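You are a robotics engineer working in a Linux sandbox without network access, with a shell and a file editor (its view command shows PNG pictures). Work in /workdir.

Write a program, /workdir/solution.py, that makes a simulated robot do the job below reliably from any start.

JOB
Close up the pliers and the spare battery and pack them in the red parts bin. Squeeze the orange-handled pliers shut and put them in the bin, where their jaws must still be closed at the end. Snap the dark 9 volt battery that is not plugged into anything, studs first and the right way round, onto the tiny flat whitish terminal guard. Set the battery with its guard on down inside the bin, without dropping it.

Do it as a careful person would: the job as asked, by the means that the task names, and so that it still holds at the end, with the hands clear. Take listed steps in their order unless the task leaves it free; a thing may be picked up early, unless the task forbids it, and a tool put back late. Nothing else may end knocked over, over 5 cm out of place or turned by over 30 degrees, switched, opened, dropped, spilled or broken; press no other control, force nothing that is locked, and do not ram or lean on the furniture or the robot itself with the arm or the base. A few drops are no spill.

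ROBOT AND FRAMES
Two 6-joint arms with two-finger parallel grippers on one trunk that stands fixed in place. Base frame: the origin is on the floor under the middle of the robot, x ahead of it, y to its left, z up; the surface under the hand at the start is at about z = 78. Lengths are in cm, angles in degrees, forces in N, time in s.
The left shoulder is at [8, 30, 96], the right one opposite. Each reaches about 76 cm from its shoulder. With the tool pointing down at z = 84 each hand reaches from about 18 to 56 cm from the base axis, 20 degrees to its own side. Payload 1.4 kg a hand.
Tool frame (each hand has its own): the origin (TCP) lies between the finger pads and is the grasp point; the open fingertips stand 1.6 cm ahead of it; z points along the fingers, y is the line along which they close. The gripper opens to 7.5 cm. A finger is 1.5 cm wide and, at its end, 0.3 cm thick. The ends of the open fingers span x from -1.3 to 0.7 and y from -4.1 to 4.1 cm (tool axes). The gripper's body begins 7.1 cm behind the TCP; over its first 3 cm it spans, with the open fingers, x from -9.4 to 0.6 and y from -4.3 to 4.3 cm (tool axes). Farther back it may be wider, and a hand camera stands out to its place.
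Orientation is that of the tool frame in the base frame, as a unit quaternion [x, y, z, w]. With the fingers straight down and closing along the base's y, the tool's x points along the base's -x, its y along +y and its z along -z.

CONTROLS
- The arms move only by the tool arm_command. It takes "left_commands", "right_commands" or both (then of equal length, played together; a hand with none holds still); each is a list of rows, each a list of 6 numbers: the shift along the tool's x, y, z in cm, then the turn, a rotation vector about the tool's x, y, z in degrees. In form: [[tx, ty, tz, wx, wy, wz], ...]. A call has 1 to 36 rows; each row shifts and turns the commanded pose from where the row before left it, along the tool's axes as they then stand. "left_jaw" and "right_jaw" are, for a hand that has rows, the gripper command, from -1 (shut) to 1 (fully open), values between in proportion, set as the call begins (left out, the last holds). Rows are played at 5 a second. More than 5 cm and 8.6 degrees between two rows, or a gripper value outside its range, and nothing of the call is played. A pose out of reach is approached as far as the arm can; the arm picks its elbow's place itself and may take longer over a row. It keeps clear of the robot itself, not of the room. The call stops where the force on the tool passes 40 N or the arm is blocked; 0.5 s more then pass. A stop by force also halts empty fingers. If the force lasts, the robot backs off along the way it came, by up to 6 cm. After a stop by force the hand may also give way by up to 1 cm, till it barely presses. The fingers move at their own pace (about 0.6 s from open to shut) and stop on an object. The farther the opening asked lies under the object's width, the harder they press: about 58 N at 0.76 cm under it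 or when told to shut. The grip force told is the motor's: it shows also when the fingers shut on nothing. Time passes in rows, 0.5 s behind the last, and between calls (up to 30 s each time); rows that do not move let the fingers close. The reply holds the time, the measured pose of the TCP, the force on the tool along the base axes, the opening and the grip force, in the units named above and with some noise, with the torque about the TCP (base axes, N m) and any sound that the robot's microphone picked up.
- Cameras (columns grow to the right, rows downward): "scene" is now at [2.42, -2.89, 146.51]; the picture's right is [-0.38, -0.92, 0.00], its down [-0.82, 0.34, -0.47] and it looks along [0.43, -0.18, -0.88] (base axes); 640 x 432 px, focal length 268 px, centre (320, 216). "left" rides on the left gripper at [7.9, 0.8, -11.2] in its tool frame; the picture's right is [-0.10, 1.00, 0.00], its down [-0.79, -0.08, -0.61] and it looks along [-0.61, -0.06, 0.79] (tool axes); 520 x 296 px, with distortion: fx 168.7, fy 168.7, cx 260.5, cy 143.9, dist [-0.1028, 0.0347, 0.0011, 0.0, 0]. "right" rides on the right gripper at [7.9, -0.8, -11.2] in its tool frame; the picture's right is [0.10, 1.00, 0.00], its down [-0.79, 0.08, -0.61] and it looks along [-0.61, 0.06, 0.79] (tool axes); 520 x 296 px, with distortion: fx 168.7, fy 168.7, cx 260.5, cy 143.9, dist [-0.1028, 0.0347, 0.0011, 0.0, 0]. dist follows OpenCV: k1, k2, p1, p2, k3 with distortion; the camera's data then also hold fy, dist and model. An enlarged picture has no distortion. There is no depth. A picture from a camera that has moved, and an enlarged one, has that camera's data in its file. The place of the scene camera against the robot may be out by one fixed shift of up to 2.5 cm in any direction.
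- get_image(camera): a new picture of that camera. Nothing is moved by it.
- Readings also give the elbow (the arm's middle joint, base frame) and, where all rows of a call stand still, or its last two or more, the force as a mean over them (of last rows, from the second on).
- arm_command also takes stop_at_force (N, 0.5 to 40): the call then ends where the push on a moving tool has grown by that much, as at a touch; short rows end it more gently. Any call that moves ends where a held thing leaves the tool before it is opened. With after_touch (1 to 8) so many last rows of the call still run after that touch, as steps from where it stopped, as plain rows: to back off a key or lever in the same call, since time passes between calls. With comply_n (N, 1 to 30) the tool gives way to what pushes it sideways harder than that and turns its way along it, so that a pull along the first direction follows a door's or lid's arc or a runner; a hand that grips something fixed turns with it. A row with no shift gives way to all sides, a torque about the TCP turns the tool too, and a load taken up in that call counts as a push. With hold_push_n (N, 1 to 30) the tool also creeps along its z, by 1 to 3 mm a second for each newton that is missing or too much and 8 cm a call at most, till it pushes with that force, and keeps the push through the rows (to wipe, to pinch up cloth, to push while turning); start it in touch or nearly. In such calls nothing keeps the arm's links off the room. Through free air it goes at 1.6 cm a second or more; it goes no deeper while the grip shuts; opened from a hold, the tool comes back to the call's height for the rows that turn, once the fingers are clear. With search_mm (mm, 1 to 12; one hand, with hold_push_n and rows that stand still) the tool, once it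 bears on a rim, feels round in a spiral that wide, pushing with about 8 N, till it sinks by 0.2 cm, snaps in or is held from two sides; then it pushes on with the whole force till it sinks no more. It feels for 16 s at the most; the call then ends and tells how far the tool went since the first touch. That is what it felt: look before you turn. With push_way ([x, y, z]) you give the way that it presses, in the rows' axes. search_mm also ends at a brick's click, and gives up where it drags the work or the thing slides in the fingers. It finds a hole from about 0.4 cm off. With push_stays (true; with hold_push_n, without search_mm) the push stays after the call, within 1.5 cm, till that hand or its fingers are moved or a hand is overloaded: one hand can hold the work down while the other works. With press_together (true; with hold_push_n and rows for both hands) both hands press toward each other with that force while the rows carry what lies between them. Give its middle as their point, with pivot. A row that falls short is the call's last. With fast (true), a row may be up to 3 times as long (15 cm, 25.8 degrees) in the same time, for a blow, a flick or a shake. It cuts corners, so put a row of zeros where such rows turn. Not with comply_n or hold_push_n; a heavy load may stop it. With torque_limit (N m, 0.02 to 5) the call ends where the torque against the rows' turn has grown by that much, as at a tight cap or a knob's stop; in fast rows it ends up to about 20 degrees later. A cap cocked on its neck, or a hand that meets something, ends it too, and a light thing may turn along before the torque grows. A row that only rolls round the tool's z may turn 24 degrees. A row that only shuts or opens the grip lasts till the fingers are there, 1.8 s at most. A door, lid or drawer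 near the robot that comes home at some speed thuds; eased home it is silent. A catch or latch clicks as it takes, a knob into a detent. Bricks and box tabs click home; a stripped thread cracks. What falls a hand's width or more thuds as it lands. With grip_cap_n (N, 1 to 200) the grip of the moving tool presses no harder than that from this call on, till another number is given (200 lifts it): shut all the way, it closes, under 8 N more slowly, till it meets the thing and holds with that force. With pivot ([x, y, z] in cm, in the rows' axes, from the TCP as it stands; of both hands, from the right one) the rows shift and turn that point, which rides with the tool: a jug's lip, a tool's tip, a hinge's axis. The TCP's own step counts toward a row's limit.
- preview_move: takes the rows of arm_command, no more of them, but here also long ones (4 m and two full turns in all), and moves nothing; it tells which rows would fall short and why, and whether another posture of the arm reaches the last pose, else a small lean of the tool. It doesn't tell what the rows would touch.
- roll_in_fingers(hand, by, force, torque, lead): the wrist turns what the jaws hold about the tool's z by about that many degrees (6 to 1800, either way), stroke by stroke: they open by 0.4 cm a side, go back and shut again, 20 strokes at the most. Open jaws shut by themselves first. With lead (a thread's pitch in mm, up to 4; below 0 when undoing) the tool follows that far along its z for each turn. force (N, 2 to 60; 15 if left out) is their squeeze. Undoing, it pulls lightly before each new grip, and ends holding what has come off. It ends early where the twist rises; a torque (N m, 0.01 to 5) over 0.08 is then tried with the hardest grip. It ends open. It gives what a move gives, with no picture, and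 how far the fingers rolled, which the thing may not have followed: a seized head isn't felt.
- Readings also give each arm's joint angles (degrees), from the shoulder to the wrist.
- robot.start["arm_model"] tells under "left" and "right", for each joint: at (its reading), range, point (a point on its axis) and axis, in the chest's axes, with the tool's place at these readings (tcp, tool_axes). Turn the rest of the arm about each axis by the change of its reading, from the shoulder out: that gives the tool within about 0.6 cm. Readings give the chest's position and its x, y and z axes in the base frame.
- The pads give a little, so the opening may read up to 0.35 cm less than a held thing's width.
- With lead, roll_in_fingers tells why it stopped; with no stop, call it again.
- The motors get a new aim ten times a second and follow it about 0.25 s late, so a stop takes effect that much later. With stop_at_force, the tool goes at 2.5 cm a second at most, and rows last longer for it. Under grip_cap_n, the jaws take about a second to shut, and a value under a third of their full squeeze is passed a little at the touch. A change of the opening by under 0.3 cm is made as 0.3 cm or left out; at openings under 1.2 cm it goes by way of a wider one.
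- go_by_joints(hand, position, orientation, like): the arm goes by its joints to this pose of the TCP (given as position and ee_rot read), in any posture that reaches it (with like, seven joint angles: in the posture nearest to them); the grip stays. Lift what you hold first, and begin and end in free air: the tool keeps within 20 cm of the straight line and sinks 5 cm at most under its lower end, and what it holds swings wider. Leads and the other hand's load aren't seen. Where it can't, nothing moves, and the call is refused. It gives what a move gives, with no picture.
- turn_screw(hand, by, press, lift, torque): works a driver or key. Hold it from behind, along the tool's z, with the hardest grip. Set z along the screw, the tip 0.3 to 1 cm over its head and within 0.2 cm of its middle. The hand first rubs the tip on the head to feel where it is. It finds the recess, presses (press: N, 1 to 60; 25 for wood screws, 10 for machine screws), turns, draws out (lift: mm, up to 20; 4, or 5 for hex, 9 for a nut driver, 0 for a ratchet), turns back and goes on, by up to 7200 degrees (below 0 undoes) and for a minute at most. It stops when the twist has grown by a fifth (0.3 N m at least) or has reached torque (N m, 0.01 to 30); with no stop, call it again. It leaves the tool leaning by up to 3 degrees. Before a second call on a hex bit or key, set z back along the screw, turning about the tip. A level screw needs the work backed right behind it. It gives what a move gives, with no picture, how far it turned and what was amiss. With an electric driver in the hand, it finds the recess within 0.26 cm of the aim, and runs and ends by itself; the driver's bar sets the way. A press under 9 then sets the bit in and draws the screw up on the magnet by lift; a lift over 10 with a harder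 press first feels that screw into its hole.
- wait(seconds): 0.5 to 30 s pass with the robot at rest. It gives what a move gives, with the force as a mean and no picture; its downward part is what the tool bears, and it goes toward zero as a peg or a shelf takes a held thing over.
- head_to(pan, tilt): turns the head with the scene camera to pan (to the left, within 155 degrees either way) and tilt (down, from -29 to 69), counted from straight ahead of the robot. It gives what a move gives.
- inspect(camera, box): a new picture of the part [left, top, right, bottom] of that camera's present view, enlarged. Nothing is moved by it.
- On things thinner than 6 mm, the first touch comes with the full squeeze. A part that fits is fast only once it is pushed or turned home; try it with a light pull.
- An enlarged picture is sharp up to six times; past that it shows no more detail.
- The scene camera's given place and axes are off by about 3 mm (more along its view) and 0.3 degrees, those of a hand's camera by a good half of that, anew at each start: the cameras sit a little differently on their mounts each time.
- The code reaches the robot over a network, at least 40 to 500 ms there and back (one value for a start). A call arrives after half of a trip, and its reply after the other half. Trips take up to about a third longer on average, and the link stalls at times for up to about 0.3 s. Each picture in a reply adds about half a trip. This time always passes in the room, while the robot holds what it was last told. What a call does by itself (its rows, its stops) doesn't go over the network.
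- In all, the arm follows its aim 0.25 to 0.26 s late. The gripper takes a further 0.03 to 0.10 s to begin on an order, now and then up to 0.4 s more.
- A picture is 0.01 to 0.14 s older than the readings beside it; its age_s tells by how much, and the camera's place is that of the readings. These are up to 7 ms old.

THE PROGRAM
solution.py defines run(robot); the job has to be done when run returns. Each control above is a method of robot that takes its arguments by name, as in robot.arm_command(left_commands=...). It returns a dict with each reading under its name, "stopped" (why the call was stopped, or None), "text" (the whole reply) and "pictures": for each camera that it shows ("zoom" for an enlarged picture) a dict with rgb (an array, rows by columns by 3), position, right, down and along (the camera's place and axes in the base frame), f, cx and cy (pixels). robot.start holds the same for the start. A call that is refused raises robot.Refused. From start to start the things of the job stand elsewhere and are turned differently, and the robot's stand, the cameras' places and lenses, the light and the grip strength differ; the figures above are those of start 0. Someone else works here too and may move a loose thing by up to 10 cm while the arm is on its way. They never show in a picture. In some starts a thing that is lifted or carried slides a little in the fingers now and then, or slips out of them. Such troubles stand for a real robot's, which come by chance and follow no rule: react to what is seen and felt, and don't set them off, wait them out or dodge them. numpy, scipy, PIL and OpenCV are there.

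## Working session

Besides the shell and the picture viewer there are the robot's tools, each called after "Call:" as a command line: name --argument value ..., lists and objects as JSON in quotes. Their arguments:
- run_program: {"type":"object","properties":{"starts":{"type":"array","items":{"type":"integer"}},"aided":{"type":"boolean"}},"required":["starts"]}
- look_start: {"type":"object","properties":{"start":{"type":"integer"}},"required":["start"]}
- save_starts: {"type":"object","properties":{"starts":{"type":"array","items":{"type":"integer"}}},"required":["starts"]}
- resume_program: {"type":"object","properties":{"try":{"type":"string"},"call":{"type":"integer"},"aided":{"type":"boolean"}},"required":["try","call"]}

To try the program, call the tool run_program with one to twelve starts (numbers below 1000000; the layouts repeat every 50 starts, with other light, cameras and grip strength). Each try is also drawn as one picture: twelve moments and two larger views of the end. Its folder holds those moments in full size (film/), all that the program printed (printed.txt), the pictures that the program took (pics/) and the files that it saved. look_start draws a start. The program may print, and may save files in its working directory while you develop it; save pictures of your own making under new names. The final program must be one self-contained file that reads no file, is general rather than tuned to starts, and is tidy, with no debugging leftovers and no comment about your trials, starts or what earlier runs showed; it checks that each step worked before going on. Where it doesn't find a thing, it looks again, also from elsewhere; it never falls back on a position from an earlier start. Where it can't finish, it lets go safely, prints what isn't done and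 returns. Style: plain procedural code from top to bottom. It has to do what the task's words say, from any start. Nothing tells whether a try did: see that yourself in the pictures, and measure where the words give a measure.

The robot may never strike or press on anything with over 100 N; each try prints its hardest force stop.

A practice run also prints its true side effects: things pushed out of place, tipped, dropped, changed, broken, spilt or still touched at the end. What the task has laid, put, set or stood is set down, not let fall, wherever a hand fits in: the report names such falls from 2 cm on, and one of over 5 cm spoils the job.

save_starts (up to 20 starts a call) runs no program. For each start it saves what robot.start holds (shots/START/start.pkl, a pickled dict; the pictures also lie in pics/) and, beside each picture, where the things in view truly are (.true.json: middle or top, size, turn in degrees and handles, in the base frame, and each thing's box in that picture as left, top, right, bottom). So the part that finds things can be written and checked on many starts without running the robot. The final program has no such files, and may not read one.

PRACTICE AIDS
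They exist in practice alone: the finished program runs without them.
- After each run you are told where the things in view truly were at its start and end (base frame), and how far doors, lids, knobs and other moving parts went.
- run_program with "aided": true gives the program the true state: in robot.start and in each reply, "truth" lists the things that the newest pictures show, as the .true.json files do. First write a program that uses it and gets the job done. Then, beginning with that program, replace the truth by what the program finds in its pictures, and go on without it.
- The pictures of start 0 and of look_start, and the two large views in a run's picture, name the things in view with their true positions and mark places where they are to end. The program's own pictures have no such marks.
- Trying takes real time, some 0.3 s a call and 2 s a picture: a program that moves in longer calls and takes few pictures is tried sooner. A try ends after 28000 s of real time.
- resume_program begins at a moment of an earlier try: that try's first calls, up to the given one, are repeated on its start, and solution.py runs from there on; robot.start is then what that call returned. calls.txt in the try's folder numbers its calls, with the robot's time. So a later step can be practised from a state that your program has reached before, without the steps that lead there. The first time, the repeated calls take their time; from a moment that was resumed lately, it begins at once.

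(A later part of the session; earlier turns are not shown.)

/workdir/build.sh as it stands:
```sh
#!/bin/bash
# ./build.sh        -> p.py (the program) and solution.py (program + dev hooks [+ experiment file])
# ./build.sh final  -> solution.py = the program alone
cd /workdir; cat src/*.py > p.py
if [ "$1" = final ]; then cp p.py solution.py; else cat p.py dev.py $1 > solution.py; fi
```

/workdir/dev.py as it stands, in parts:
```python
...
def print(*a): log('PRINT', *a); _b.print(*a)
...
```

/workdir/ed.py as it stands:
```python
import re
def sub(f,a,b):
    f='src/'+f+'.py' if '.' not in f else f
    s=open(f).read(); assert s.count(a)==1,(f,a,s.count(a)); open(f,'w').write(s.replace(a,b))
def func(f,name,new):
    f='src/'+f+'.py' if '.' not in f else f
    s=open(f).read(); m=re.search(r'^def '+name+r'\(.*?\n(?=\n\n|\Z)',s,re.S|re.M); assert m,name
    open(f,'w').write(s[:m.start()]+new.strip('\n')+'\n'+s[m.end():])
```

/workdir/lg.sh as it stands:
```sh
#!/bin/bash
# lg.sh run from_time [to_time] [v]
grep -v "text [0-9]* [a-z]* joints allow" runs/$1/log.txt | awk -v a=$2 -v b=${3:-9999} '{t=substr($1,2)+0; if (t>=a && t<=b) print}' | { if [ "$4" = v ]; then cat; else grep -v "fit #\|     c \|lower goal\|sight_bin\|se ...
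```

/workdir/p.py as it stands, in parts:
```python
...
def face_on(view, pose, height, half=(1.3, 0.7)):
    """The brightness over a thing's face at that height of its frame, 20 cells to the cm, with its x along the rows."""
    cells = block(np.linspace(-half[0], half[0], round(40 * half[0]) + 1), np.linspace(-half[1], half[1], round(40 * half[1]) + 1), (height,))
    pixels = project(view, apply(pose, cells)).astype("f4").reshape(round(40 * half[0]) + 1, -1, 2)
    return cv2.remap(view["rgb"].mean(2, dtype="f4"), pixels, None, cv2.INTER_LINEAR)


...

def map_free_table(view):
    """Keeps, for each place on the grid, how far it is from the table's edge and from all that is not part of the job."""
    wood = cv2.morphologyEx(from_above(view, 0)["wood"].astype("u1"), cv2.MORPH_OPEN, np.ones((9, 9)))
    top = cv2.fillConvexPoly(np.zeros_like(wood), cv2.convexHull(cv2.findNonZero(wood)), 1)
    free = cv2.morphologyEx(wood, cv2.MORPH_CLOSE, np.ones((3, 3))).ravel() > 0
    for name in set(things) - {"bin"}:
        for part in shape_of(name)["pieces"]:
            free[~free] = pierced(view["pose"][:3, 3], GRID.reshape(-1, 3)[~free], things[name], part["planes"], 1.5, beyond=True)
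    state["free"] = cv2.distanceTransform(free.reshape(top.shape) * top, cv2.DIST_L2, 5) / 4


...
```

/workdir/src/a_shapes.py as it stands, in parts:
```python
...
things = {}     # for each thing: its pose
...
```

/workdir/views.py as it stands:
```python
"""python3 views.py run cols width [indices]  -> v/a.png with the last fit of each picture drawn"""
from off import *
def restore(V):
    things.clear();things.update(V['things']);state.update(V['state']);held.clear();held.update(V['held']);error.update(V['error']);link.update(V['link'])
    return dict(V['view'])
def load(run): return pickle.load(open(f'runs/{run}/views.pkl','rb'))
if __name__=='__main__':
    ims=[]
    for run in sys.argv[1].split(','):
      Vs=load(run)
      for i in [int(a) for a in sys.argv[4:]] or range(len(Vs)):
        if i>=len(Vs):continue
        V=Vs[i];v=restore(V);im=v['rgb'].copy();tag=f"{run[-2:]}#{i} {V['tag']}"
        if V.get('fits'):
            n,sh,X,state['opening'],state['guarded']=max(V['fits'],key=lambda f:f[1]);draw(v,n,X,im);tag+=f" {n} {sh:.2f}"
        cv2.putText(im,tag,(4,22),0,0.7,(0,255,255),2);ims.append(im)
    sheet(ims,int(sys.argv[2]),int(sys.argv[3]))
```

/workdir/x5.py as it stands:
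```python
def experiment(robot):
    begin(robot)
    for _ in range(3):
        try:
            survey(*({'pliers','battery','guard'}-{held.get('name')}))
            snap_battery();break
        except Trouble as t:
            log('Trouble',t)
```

View /workdir/v/a.png

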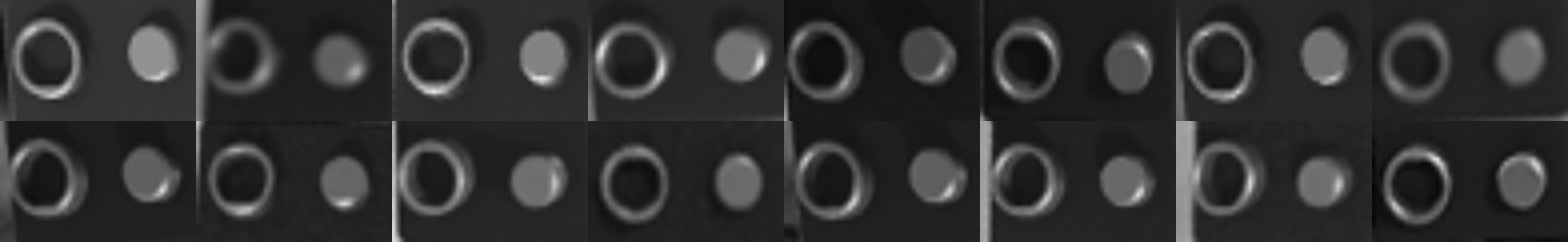

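```bash
cd /workdir && python3 - <<'E'
import os;os.chdir('/workdir')
from ed import *
sub('c_sight','''def map_free_table(''','''def read_studs(view):
    """How much the carried battery's end looks as believed, with its small stud toward +x, and how much the other way round."""
    face = np.sqrt(face_on(view, things["battery"], 0.05, (4.5, 4.5)))
    radii = np.hypot(*np.mgrid[-11:12, -11:12]) / 20
    patterns = [cv2.GaussianBlur(((radii >= inner) & (radii < outer)).astype("f4"), (0, 0), 1) for inner, outer in ((0.32, 0.44), (0, 0.29))]
    ring, stud = (cv2.dilate(cv2.matchTemplate(face, pattern, cv2.TM_CCOEFF_NORMED), np.ones((5, 5))) for pattern in patterns)
    return np.minimum(ring[:-25], stud[25:]).max(), np.minimum(stud[:-25], ring[25:]).max()


def map_free_table(''')
E
./build.sh x5.py; cat > t25.py <<'E'
from views import *
import glob
np.set_printoptions(precision=2)
for run in sorted(sum([glob.glob(f'runs/{r}*') for r in sys.argv[1].split(',')],[])):
  for i,V in enumerate(load(run[5:])):
    if V['held'].get('name')=='battery' and V['tag'] not in ('scene',V['held']['hand']) and V['link'][V['tag']+'_finger_gap']<2:
        v=restore(V);print(np.array(read_studs(v)),end=' ')
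E
python3 t25.py 02; echo; for s in 7 6 29 39 3; do echo == $s; W=190 ./lg.sh 022_start$s 20 | grep "misfit\|lower\|Trouble\|press ->\|!!\|check_guard\|text.*reach" | sed 's/F \[[^]]*\]//'| cut -c1-140; done
```

```text
[0.81 0.39] [0.45 0.31] [0.73 0.35] [0.72 0.34] [0.6  0.47] [0.83 0.35] [0.63 0.32] [0.9  0.48] [0.6  0.37] [0.67 0.34] [0.44 0.42] [0.83 0.44] [0.72 0.37] [0.4 0.4] [0.46 0.34] [0.85 0.35] 
== 7
[37] lower -> left height 0.06 off [-0.02 0.01 0.06] [-0.1 -0.26 0.09] 
[72] misfit -> h 0.66 off [0.04 0.11] yaw 0.8  TRUE [43.9, 10.7, 81.6] y-63.0 t0 [44.0, 10.8, 78.3] y-63.0 t0
[77] misfit -> h 1.01 off [0.02 0.17] yaw 0.2  TRUE [44.0, 10.6, 81.9] y-62.0 t0 [44.0, 10.8, 78.3] y-63.0 t0
[82] misfit -> h 0.96 off [-0.08 -0.01] yaw 0.1  TRUE [44.1, 10.8, 81.8] y-62.0 t0 [44.0, 10.8, 78.3] y-63.0 t0
[86] misfit -> h 0.78 off [0.03 0.03] yaw -0.2  TRUE [43.9, 10.8, 81.7] y-62.0 t0 [44.0, 10.8, 78.3] y-63.0 t0
[93] lower -> left height -0.15 off [ 0.07 -0.01 -0.11] [-0.3 -0.19 -0.07] 
[93] misfit -> h 0.00 off [0.02 0.07] yaw -0.3  TRUE [44.1, 10.8, 80.9] y-62.0 t1 [44.1, 10.8, 78.3] y-63.0 t0
[93] !! arm_command 86 None snap
[98] press -> True
[105] check_guard -> True [('guard', np.float64(0.12)), ('guard', np.float64(1.0))]
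== 6
[41] lower -> left height -0.08 off [-0.05 0.05 -0.08] [ 0.04 0.13 -0.06] 
[81] misfit -> h 0.78 off [-0.02 0.02] yaw -0.1  TRUE [26.2, 9.6, 81.8] y-159.0 t1 [26.3, 9.6, 78.3] y-159.0 t0
[87] !! arm_command 75 None snap
[89] lower -> left height -0.44 off [ 0.01 -0.06 -0.39] [-0.03 0.16 -0.01] 
[89] press -> True
[97] check_guard -> True [('guard', np.float64(0.06)), ('guard', np.float64(1.0))]
== 29
[53] lower -> left height -0.18 off [ 0.02 -0.01 -0.1 ] [-0.15 -0.05 -0.06] 
[82] lower -> left height -0.28 off [ 0.05 -0.13 -0.24] [-0.33 -0.17 -0.26] 
[112] lower -> left height -0.06 off [ 0.01 -0.01 -0.06] [-0.07 -0.07 0.18] 
[156] misfit -> h 0.80 off [-0.04 0.25] yaw 0.2  TRUE [49.0, 15.2, 81.8] y-87.0 t1 [49.0, 15.4, 78.3] y-87.0 t0
[161] misfit -> h 0.85 off [ 0.02 -0.02] yaw -0.1  TRUE [49.0, 15.4, 81.8] y-87.0 t1 [49.0, 15.4, 78.3] y-87.0 t0
[170] lower -> left height -0.11 off [ 0.12 0.01 -0.1 ] [-0.11 -0.11 -0.02] 
[170] misfit -> h 0.00 off [ 0.27 -0.09] yaw 0.5  TRUE [49.1, 15.4, 80.9] y-87.0 t0 [49.4, 15.3, 78.3] y-86.0 t0
[175] misfit -> h 0.32 off [ 0.28 -0.05] yaw 1.0  TRUE [48.9, 15.4, 81.3] y-87.0 t1 [49.2, 15.3, 78.3] y-86.0 t0
[180] misfit -> h 0.55 off [-0.29 0.1 ] yaw -0.1  TRUE [49.5, 15.2, 81.5] y-86.0 t1 [49.2, 15.3, 78.3] y-86.0 t0
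[188] lower -> left height -0.15 off [ 0.08 0.01 -0.11] [-0.02 -0.11 0.11] 
[188] misfit -> h 0.00 off [-0.27 0.1 ] yaw -0.0  TRUE [49.6, 15.2, 80.9] y-86.0 t1 [49.3, 15.3, 78.3] y-86.0 t0
[193] misfit -> h 0.00 off [-0.37 0.18] yaw 0.1  TRUE [49.1, 15.3, 80.9] y-86.0 t2 [48.7, 15.5, 78.3] y-86.0 t0
[198] misfit -> h 0.55 off [ 0.04 -0. ] yaw -0.1  TRUE [48.7, 15.5, 81.6] y-86.0 t2 [48.7, 15.5, 78.3] y-86.0 t0
[205] lower -> left height -0.13 off [ 0.16 -0.09 -0.12] [-0.07 -0.11 -0.25] 
[205] misfit -> h 0.00 off [ 0.2 -0.05] yaw 0.4  TRUE [48.9, 15.4, 80.9] y-86.0 t2 [49.0, 15.3, 78.3] y-86.0 t0
[210] misfit -> h 0.39 off [ 0.25 -0.05] yaw 0.8  TRUE [48.7, 15.4, 81.4] y-86.0 t2 [48.9, 15.4, 78.3] y-86.0 t0
[216] misfit -> h 0.47 off [-0.17 0.17] yaw -0.3  TRUE [49.1, 15.2, 81.5] y-85.0 t2 [48.9, 15.4, 78.3] y-86.0 t0
[221] misfit -> h 0.41 off [-0.07 0.01] yaw -0.0  TRUE [49.0, 15.4, 81.4] y-86.0 t2 [48.9, 15.4, 78.3] y-86.0 t0
[226] misfit -> h 0.89 off [-0.36 0.09] yaw -0.1  TRUE [49.3, 15.3, 81.9] y-86.0 t2 [48.9, 15.4, 78.3] y-86.0 t0
[234] lower -> left height -0.17 off [ 0.04 -0.02 -0.13] [-0. 0.11 0. ] 
[234] misfit -> h 0.00 off [-0.36 0.2 ] yaw 0.3  TRUE [49.4, 15.2, 80.9] y-86.0 t2 [48.9, 15.4, 78.3] y-85.0 t0
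[243] check_guard -> False [('guard', np.float64(1.0)), ('guard', np.float64(0.05))]
[254] misfit -> h 0.71 off [0.01 0.23] yaw 0.8  TRUE [48.7, 15.4, 81.6] y-86.0 t1 [48.7, 15.6, 78.3] y-86.0 t0
[259] misfit -> h 0.49 off [ 0.19 -0.04] yaw -0.3  TRUE [48.6, 15.6, 81.4] y-85.0 t1 [48.7, 15.6, 78.3] y-86.0 t0
[265] misfit -> h 0.98 off [-0.13 -0.01] yaw 0.2  TRUE [48.8, 15.6, 81.9] y-86.0 t1 [48.7, 15.6, 78.3] y-86.0 t0
[270] misfit -> h 0.83 off [-0.03 0.09] yaw 0.0  TRUE [48.7, 15.5, 81.8] y-86.0 t1 [48.7, 15.6, 78.3] y-86.0 t0
[278] lower -> left height -0.06 off [ 0.11 -0.08 0. ] [-0.12 -0.23 0.09] 
[278] misfit -> h 0.00 off [0.05 0.22] yaw -0.6  TRUE [48.9, 15.5, 80.9] y-85.0 t1 [49.0, 15.7, 78.3] y-86.0 t0
[284] misfit -> h 0.36 off [ 0.21 -0. ] yaw -0.0  TRUE [48.7, 15.8, 81.3] y-86.0 t1 [48.8, 15.7, 78.3] y-86.0 t0
[289] misfit -> h 0.78 off [-0.12 -0.02] yaw -0.1  TRUE [49.0, 15.8, 81.7] y-85.0 t1 [48.8, 15.7, 78.3] y-86.0 t0
[294] misfit -> h 0.67 off [-0.02 -0.14] yaw -0.0  TRUE [48.9, 15.9, 81.6] y-86.0 t1 [48.8, 15.7, 78.3] y-86.0 t0
[300] misfit -> h 0.93 off [-0.27 -0.12] yaw 0.1  TRUE [49.1, 15.9, 81.8] y-86.0 t1 [48.8, 15.7, 78.3] y-86.0 t0
[307] lower -> left height -0.05 off [-0.01 -0.02 -0.03] [ 0. -0. 0.] 
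[307] misfit -> h 0.00 off [-0.29 -0.12] yaw 0.1  TRUE [49.1, 15.9, 80.9] y-86.0 t1 [48.9, 15.7, 78.3] y-86.0 t0
[312] misfit -> h 0.38 off [0.16 0.06] yaw 0.4  TRUE [48.8, 15.7, 81.2] y-86.0 t1 [48.8, 15.7, 78.3] y-85.0 t0
[318] misfit -> h 0.93 off [-0.18 0.15] yaw 0.1  TRUE [49.0, 15.6, 81.9] y-85.0 t1 [48.8, 15.7, 78.3] y-85.0 t0
[323] misfit -> h 0.72 off [ 0.13 -0.01] yaw 0.1  TRUE [48.8, 15.8, 81.6] y-85.0 t1 [48.8, 15.7, 78.3] y-85.0 t0
[328] misfit -> h 0.71 off [0.07 0.05] yaw 0.2  TRUE [48.8, 15.7, 81.6] y-85.0 t1 [48.8, 15.7, 78.3] y-85.0 t0
[336] lower -> left height -0.14 off [ 0.09 -0.04 -0.1 ] [-0.22 -0.23 -0.04] 
[336] misfit -> h 0.00 off [0.01 0.03] yaw 0.4  TRUE [48.9, 15.7, 80.9] y-85.0 t1 [48.9, 15.7, 78.3] y-85.0 t0
[340] !! arm_command 259 None snap
[345] press -> True
[353] check_guard -> True [('guard', np.float64(0.0)), ('guard', np.float64(1.0))]
== 39
[73] lower -> left height -0.26 off [ 0.13 -0.1 -0.23] [-0.48 -0.23 -0.14] 
[116] lower -> left height 0.40 off [ 0.13 -0.01 0.41] [ 0.32 -0.34 -0.07] 
[150] lower -> left height 0.05 off [ 0.02 -0.05 0.05] [-0.14 -0.15 -0.01] 
[196] misfit -> h 0.72 off [ 0.11 -0.02] yaw 0.1  TRUE [41.3, 16.4, 81.8] y151.0 t1 [41.4, 16.2, 78.3] y151.0 t0
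[201] misfit -> h 1.05 off [-0.07 0.02] yaw 0.3  TRUE [41.5, 16.3, 82.2] y151.0 t1 [41.4, 16.2, 78.3] y151.0 t0
[206] misfit -> h 0.86 off [-0.01 0.01] yaw -0.2  TRUE [41.4, 16.3, 82.0] y151.0 t1 [41.4, 16.2, 78.3] y151.0 t0
[213] lower -> left height -0.22 off [ 0.02 0.01 -0.2 ] [-0.1 -0.06 0.01] 
[213] misfit -> h 0.00 off [-0.12 -0.23] yaw -0.3  TRUE [41.5, 16.4, 80.9] y151.0 t2 [41.4, 16.1, 78.3] y151.0 t0
[218] misfit -> h 0.12 off [0.32 0.15] yaw -0.3  TRUE [41.1, 16.1, 81.2] y151.0 t1 [41.4, 16.1, 78.3] y151.0 t0
[223] misfit -> h 0.56 off [0.11 0.21] yaw 0.0  TRUE [41.3, 16.0, 81.7] y151.0 t1 [41.4, 16.1, 78.3] y151.0 t0
[230] lower -> left height -0.21 off [ 0.04 0. -0.18] [-0.04 -0.17 -0.14] 
[230] misfit -> h 0.00 off [0.08 0.29] yaw 0.2  TRUE [41.4, 16.0, 80.9] y151.0 t1 [41.5, 16.2, 78.3] y151.0 t0
[235] misfit -> h 0.35 off [0.17 0.16] yaw 0.4  TRUE [41.4, 16.2, 81.5] y151.0 t1 [41.5, 16.3, 78.3] y151.0 t0
[240] misfit -> h 0.37 off [ 0.13 -0.22] yaw -0.1  TRUE [41.4, 16.6, 81.5] y151.0 t1 [41.5, 16.3, 78.3] y151.0 t0
[245] misfit -> h 0.72 off [-0.1 0.09] yaw -0.1  TRUE [41.6, 16.3, 81.8] y151.0 t1 [41.5, 16.3, 78.3] y151.0 t0
[250] misfit -> h 0.26 off [ 0.22 -0.15] yaw 0.1  TRUE [41.3, 16.5, 81.4] y151.0 t1 [41.5, 16.3, 78.3] y151.0 t0
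[256] lower -> left height -0.20 off [-0.01 0. -0.17] [-0.04 -0.15 0.11] 
[256] misfit -> h 0.00 off [ 0.01 -0.31] yaw 0.3  TRUE [41.4, 16.5, 80.9] y151.0 t1 [41.4, 16.2, 78.3] y151.0 t0
[262] misfit -> h 0.35 off [0.32 0.1 ] yaw 0.2  TRUE [41.1, 16.2, 81.4] y151.0 t1 [41.4, 16.2, 78.3] y151.0 t0
[267] misfit -> h 0.39 off [0.26 0.11] yaw 0.2  TRUE [41.2, 16.2, 81.5] y151.0 t0 [41.4, 16.2, 78.3] y151.0 t0
[272] misfit -> h 0.71 off [0.14 0.29] yaw 0.0  TRUE [41.3, 16.0, 81.8] y151.0 t1 [41.4, 16.2, 78.3] y151.0 t0
[277] misfit -> h 0.57 off [0.22 0.15] yaw 0.2  TRUE [41.2, 16.1, 81.7] y151.0 t1 [41.4, 16.2, 78.3] y151.0 t0
[284] lower -> left height -0.28 off [ 0.05 -0.01 -0.26] [-0.2 -0.1 0.17] 
[284] misfit -> h 0.00 off [-0.09 -0.04] yaw -1.9  TRUE [41.3, 16.2, 80.8] y151.0 t1 [41.3, 16.1, 78.3] y149.0 t0
[284] !! arm_command 223 None snap
[289] press -> True
[297] check_guard -> True [('guard', np.float64(0.05)), ('guard', np.float64(1.0))]
== 3
[67] lower -> left height -0.11 off [ 0.02 0.01 -0.03] [ 0.06 -0.3 -0.03] 
[110] lower -> left height 0.21 off [0.03 0.04 0.22] [ 0.01 0.08 -0.05] 
[137] lower -> left height 0.04 off [-0.07 0.04 0.04] [ 0.11 0.21 -0.1 ] 
[181] misfit -> h 1.19 off [-0.13 -0.02] yaw -0.2  TRUE [41.9, -1.1, 81.9] y153.0 t2 [41.9, -1.1, 78.3] y152.0 t0
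[186] misfit -> h 0.72 off [ 0.27 -0.09] yaw 0.1  TRUE [41.6, -1.1, 81.3] y152.0 t2 [41.9, -1.1, 78.3] y152.0 t0
[192] misfit -> h 0.82 off [-0.05 0.12] yaw -0.3  TRUE [41.8, -1.2, 81.5] y153.0 t2 [41.9, -1.1, 78.3] y152.0 t0
[197] misfit -> h 0.53 off [ 0.14 -0.08] yaw 0.2  TRUE [41.7, -1.1, 81.2] y153.0 t2 [41.9, -1.1, 78.3] y152.0 t0
[205] lower -> left height 0.17 off [-0.18 0.12 0.17] [ 0.44 0.64 -0.01] 
[205] misfit -> h 0.00 off [0.26 0.16] yaw -12.3  TRUE [41.5, -0.9, 80.9] y153.0 t2 [41.7, -0.9, 78.3] y139.0 t0
[210] misfit -> h 0.38 off [-0.01 0.06] yaw -12.4  TRUE [41.6, -1.0, 81.1] y152.0 t2 [41.7, -0.8, 78.3] y139.0 t0
```

```bash
cd /workdir && W=190 ./lg.sh 022_start22 20 | grep "misfit\|lower\|Trouble\|press ->\|!!\|check_guard\|choose\|text.*reach" | sed 's/F \[[^]]*\]//'| cut -c1-135 | head -48; W=190 ./lg.sh 022_start22 20 | grep "Trouble\|press ->\|check_guard" | cut -c1-120
```

```text
[56] lower -> right height 0.44 off [-0.01 -0.06 0.47] [-0.4 0.08 -0.05] 
[64] choose -> guard right width 2.92 grip z [ 0. -0.34 -0.94] goal [39. 6. 78.] y60.0 t0.0 final True
[83] lower -> right height -0.14 off [ 0.06 -0.02 -0.1 ] [-0.3 -0.14 -0.14] 
[90] choose -> battery left width 1.7 grip z [ 0.17 0. -0.98] goal [39.22 5.97 78.6 ] y60.2 t0.0 final True
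[122] lower -> left height -0.22 off [-0.18 -0.02 -0.22] [ 0.09 0.19 -0.27] 
[129] choose -> battery left width 1.63 grip z [ 0.17 0. -0.99] goal [39.22 5.97 78.6 ] y60.2 t0.0 final True
[144] choose -> battery left width 1.62 grip z [ 0.16 0. -0.99] goal [39.22 5.97 78.6 ] y60.2 t0.0 final True
[166] misfit -> h 0.81 off [-0.09 0.15] yaw -0.2  TRUE [38.4, 4.2, 82.0] y61.0 t4 [38.4, 4.5, 78.3] y60.0 t0
[171] misfit -> h 0.88 off [ 0.07 -0.01] yaw 0.4  TRUE [38.2, 4.3, 82.1] y60.0 t4 [38.4, 4.5, 78.3] y60.0 t0
[176] misfit -> h 0.76 off [0.07 0.15] yaw -0.3  TRUE [38.2, 4.2, 82.0] y61.0 t3 [38.4, 4.5, 78.3] y60.0 t0
[181] misfit -> h 1.00 off [-0.05 0.11] yaw -0.5  TRUE [38.3, 4.3, 82.2] y61.0 t3 [38.4, 4.5, 78.3] y60.0 t0
[190] lower -> left height -0.38 off [-0.07 -0.03 -0.34] [-0.06 0.11 -0.05] 
[190] misfit -> h 0.00 off [0.11 0.46] yaw -1.0  TRUE [38.3, 4.3, 80.9] y61.0 t3 [38.4, 4.7, 78.3] y59.0 t0
[196] misfit -> h -0.14 off [0.19 0.24] yaw 0.0  TRUE [38.3, 4.7, 81.1] y60.0 t3 [38.6, 5.0, 78.3] y59.0 t0
[201] misfit -> h 0.54 off [-0.23 -0.3 ] yaw -0.5  TRUE [38.7, 5.2, 81.8] y60.0 t3 [38.6, 5.0, 78.3] y59.0 t0
[206] misfit -> h 0.33 off [-0.22 -0.41] yaw 0.2  TRUE [38.7, 5.3, 81.6] y60.0 t3 [38.6, 5.0, 78.3] y59.0 t0
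[211] misfit -> h 0.51 off [-0.1 -0.3] yaw 0.1  TRUE [38.6, 5.2, 81.8] y59.0 t3 [38.6, 5.0, 78.3] y59.0 t0
[219] lower -> left height -0.41 off [-0.06 -0.08 -0.33] [-0.06 0.1 0.01] 
[219] misfit -> h 0.00 off [ 0.02 -0.2 ] yaw -0.1  TRUE [38.6, 5.3, 81.0] y60.0 t3 [38.7, 5.0, 78.3] y59.0 t0
[224] misfit -> h -0.07 off [ 0.01 -0.1 ] yaw 0.7  TRUE [38.6, 5.0, 81.2] y60.0 t3 [38.7, 5.0, 78.3] y59.0 t0
[230] misfit -> h 0.42 off [-0.02 -0.08] yaw -0.7  TRUE [38.6, 5.0, 81.7] y60.0 t3 [38.7, 5.0, 78.3] y59.0 t0
[235] misfit -> h 0.47 off [-0.15 -0.08] yaw -0.2  TRUE [38.7, 5.0, 81.7] y60.0 t3 [38.7, 5.0, 78.3] y59.0 t0
[243] lower -> left height -0.34 off [ 0.06 -0.02 -0.3 ] [-0.26 -0.02 0.15] 
[243] misfit -> h 0.00 off [-0.22 0.15] yaw -0.6  TRUE [38.8, 4.9, 81.0] y60.0 t3 [38.6, 5.0, 78.3] y59.0 t0
[248] misfit -> h 0.05 off [ 0.12 -0.24] yaw -0.3  TRUE [38.4, 5.2, 81.3] y59.0 t3 [38.6, 5.0, 78.3] y59.0 t0
[255] lower -> left height -0.34 off [ 0.07 -0.06 -0.29] [-0.24 -0.26 -0.12] 
[255] misfit -> h 0.00 off [ 0.01 -0.07] yaw 0.3  TRUE [38.6, 5.2, 81.0] y59.0 t3 [38.6, 5.1, 78.3] y59.0 t0
[271] press -> False
[279] check_guard -> False [('guard', np.float64(1.0)), ('guard', np.float64(0.17))]
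[289] misfit -> h 0.77 off [0.19 0.24] yaw 0.8  TRUE [38.3, 4.7, 82.1] y59.0 t0 [38.6, 5.1, 78.3] y59.0 t0
[294] misfit -> h 0.93 off [ 0.02 -0. ] yaw -0.0  TRUE [38.5, 5.0, 82.3] y60.0 t0 [38.6, 5.1, 78.3] y59.0 t0
[302] lower -> left height -0.47 off [ 0.01 -0.02 -0.42] [-0.1 -0.07 0.15] 
[302] misfit -> h 0.00 off [0.21 0.32] yaw -0.5  TRUE [38.5, 5.0, 80.9] y60.0 t0 [38.7, 5.1, 78.3] y59.0 t0
[308] misfit -> h -0.01 off [ 0. -0.21] yaw -0.8  TRUE [38.6, 5.3, 81.3] y60.0 t0 [38.7, 5.1, 78.3] y59.0 t0
[313] misfit -> h 0.31 off [-0.32 -0.3 ] yaw 0.2  TRUE [38.9, 5.4, 81.6] y59.0 t0 [38.7, 5.1, 78.3] y59.0 t0
[318] misfit -> h 0.14 off [-0.12 -0.32] yaw 0.3  TRUE [38.7, 5.4, 81.4] y59.0 t0 [38.7, 5.1, 78.3] y59.0 t0
[323] misfit -> h 0.29 off [-0.25 -0.29] yaw -0.3  TRUE [38.8, 5.3, 81.6] y60.0 t1 [38.7, 5.1, 78.3] y59.0 t0
[330] lower -> left height -0.52 off [ 0.04 0.01 -0.42] [-0. 0. -0.] 
[330] misfit -> h 0.00 off [-0.09 -0.11] yaw -0.7  TRUE [38.8, 5.3, 80.9] y60.0 t1 [38.7, 5.1, 78.3] y59.0 t0
[336] misfit -> h 0.16 off [-0.01 -0.03] yaw -0.0  TRUE [38.7, 5.1, 81.5] y59.0 t1 [38.7, 5.1, 78.3] y59.0 t0
[341] misfit -> h 0.32 off [-0.13 -0.08] yaw -0.4  TRUE [38.8, 5.1, 81.6] y59.0 t1 [38.7, 5.1, 78.3] y59.0 t0
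[346] misfit -> h 0.32 off [-0.29 -0.21] yaw -0.1  TRUE [38.9, 5.2, 81.6] y59.0 t1 [38.7, 5.1, 78.3] y59.0 t0
[351] misfit -> h 0.41 off [-0.09 -0.05] yaw 0.3  TRUE [38.7, 5.1, 81.7] y59.0 t1 [38.7, 5.1, 78.3] y59.0 t0
[357] lower -> left height -0.46 off [ 0.02 0. -0.42] [-0.12 0.19 0.21] 
[357] misfit -> h 0.00 off [-0.06 0.32] yaw -0.2  TRUE [38.8, 5.1, 80.9] y59.0 t1 [38.7, 5.2, 78.3] y59.0 t0
[362] misfit -> h 0.20 off [-0.16 0.33] yaw 1.3  TRUE [38.6, 5.3, 81.5] y59.0 t1 [38.5, 5.7, 78.3] y60.0 t0
[368] misfit -> h 0.06 off [ 0.14 -0.52] yaw 0.3  TRUE [38.3, 6.2, 81.4] y60.0 t1 [38.5, 5.7, 78.3] y60.0 t0
[373] misfit -> h 0.45 off [ 0.07 -0.39] yaw -0.3  TRUE [38.4, 6.0, 81.8] y60.0 t1 [38.5, 5.7, 78.3] y60.0 t0
[271] press -> False
[279] check_guard -> False [('guard', np.float64(1.0)), ('guard', np.float64(0.17))]
[394] check_guard -> False [('guard', np.float64(1.0)), ('guard', np.float64(0.09))]
[493] press -> False
[501] check_guard -> False [('guard', np.float64(1.0)), ('guard', np.float64(0.1))]
[534] Trouble the guard cannot be seen under the battery
[664] check_guard -> False [('guard', np.float64(0.65)), ('guard', np.float64(0.17))]
[768] check_guard -> False [('guard', np.float64(1.0)), ('guard', np.float64(0.14))]
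[850] press -> True
[858] check_guard -> True [('guard', np.float64(0.16)), ('guard', np.float64(0.96))]
```

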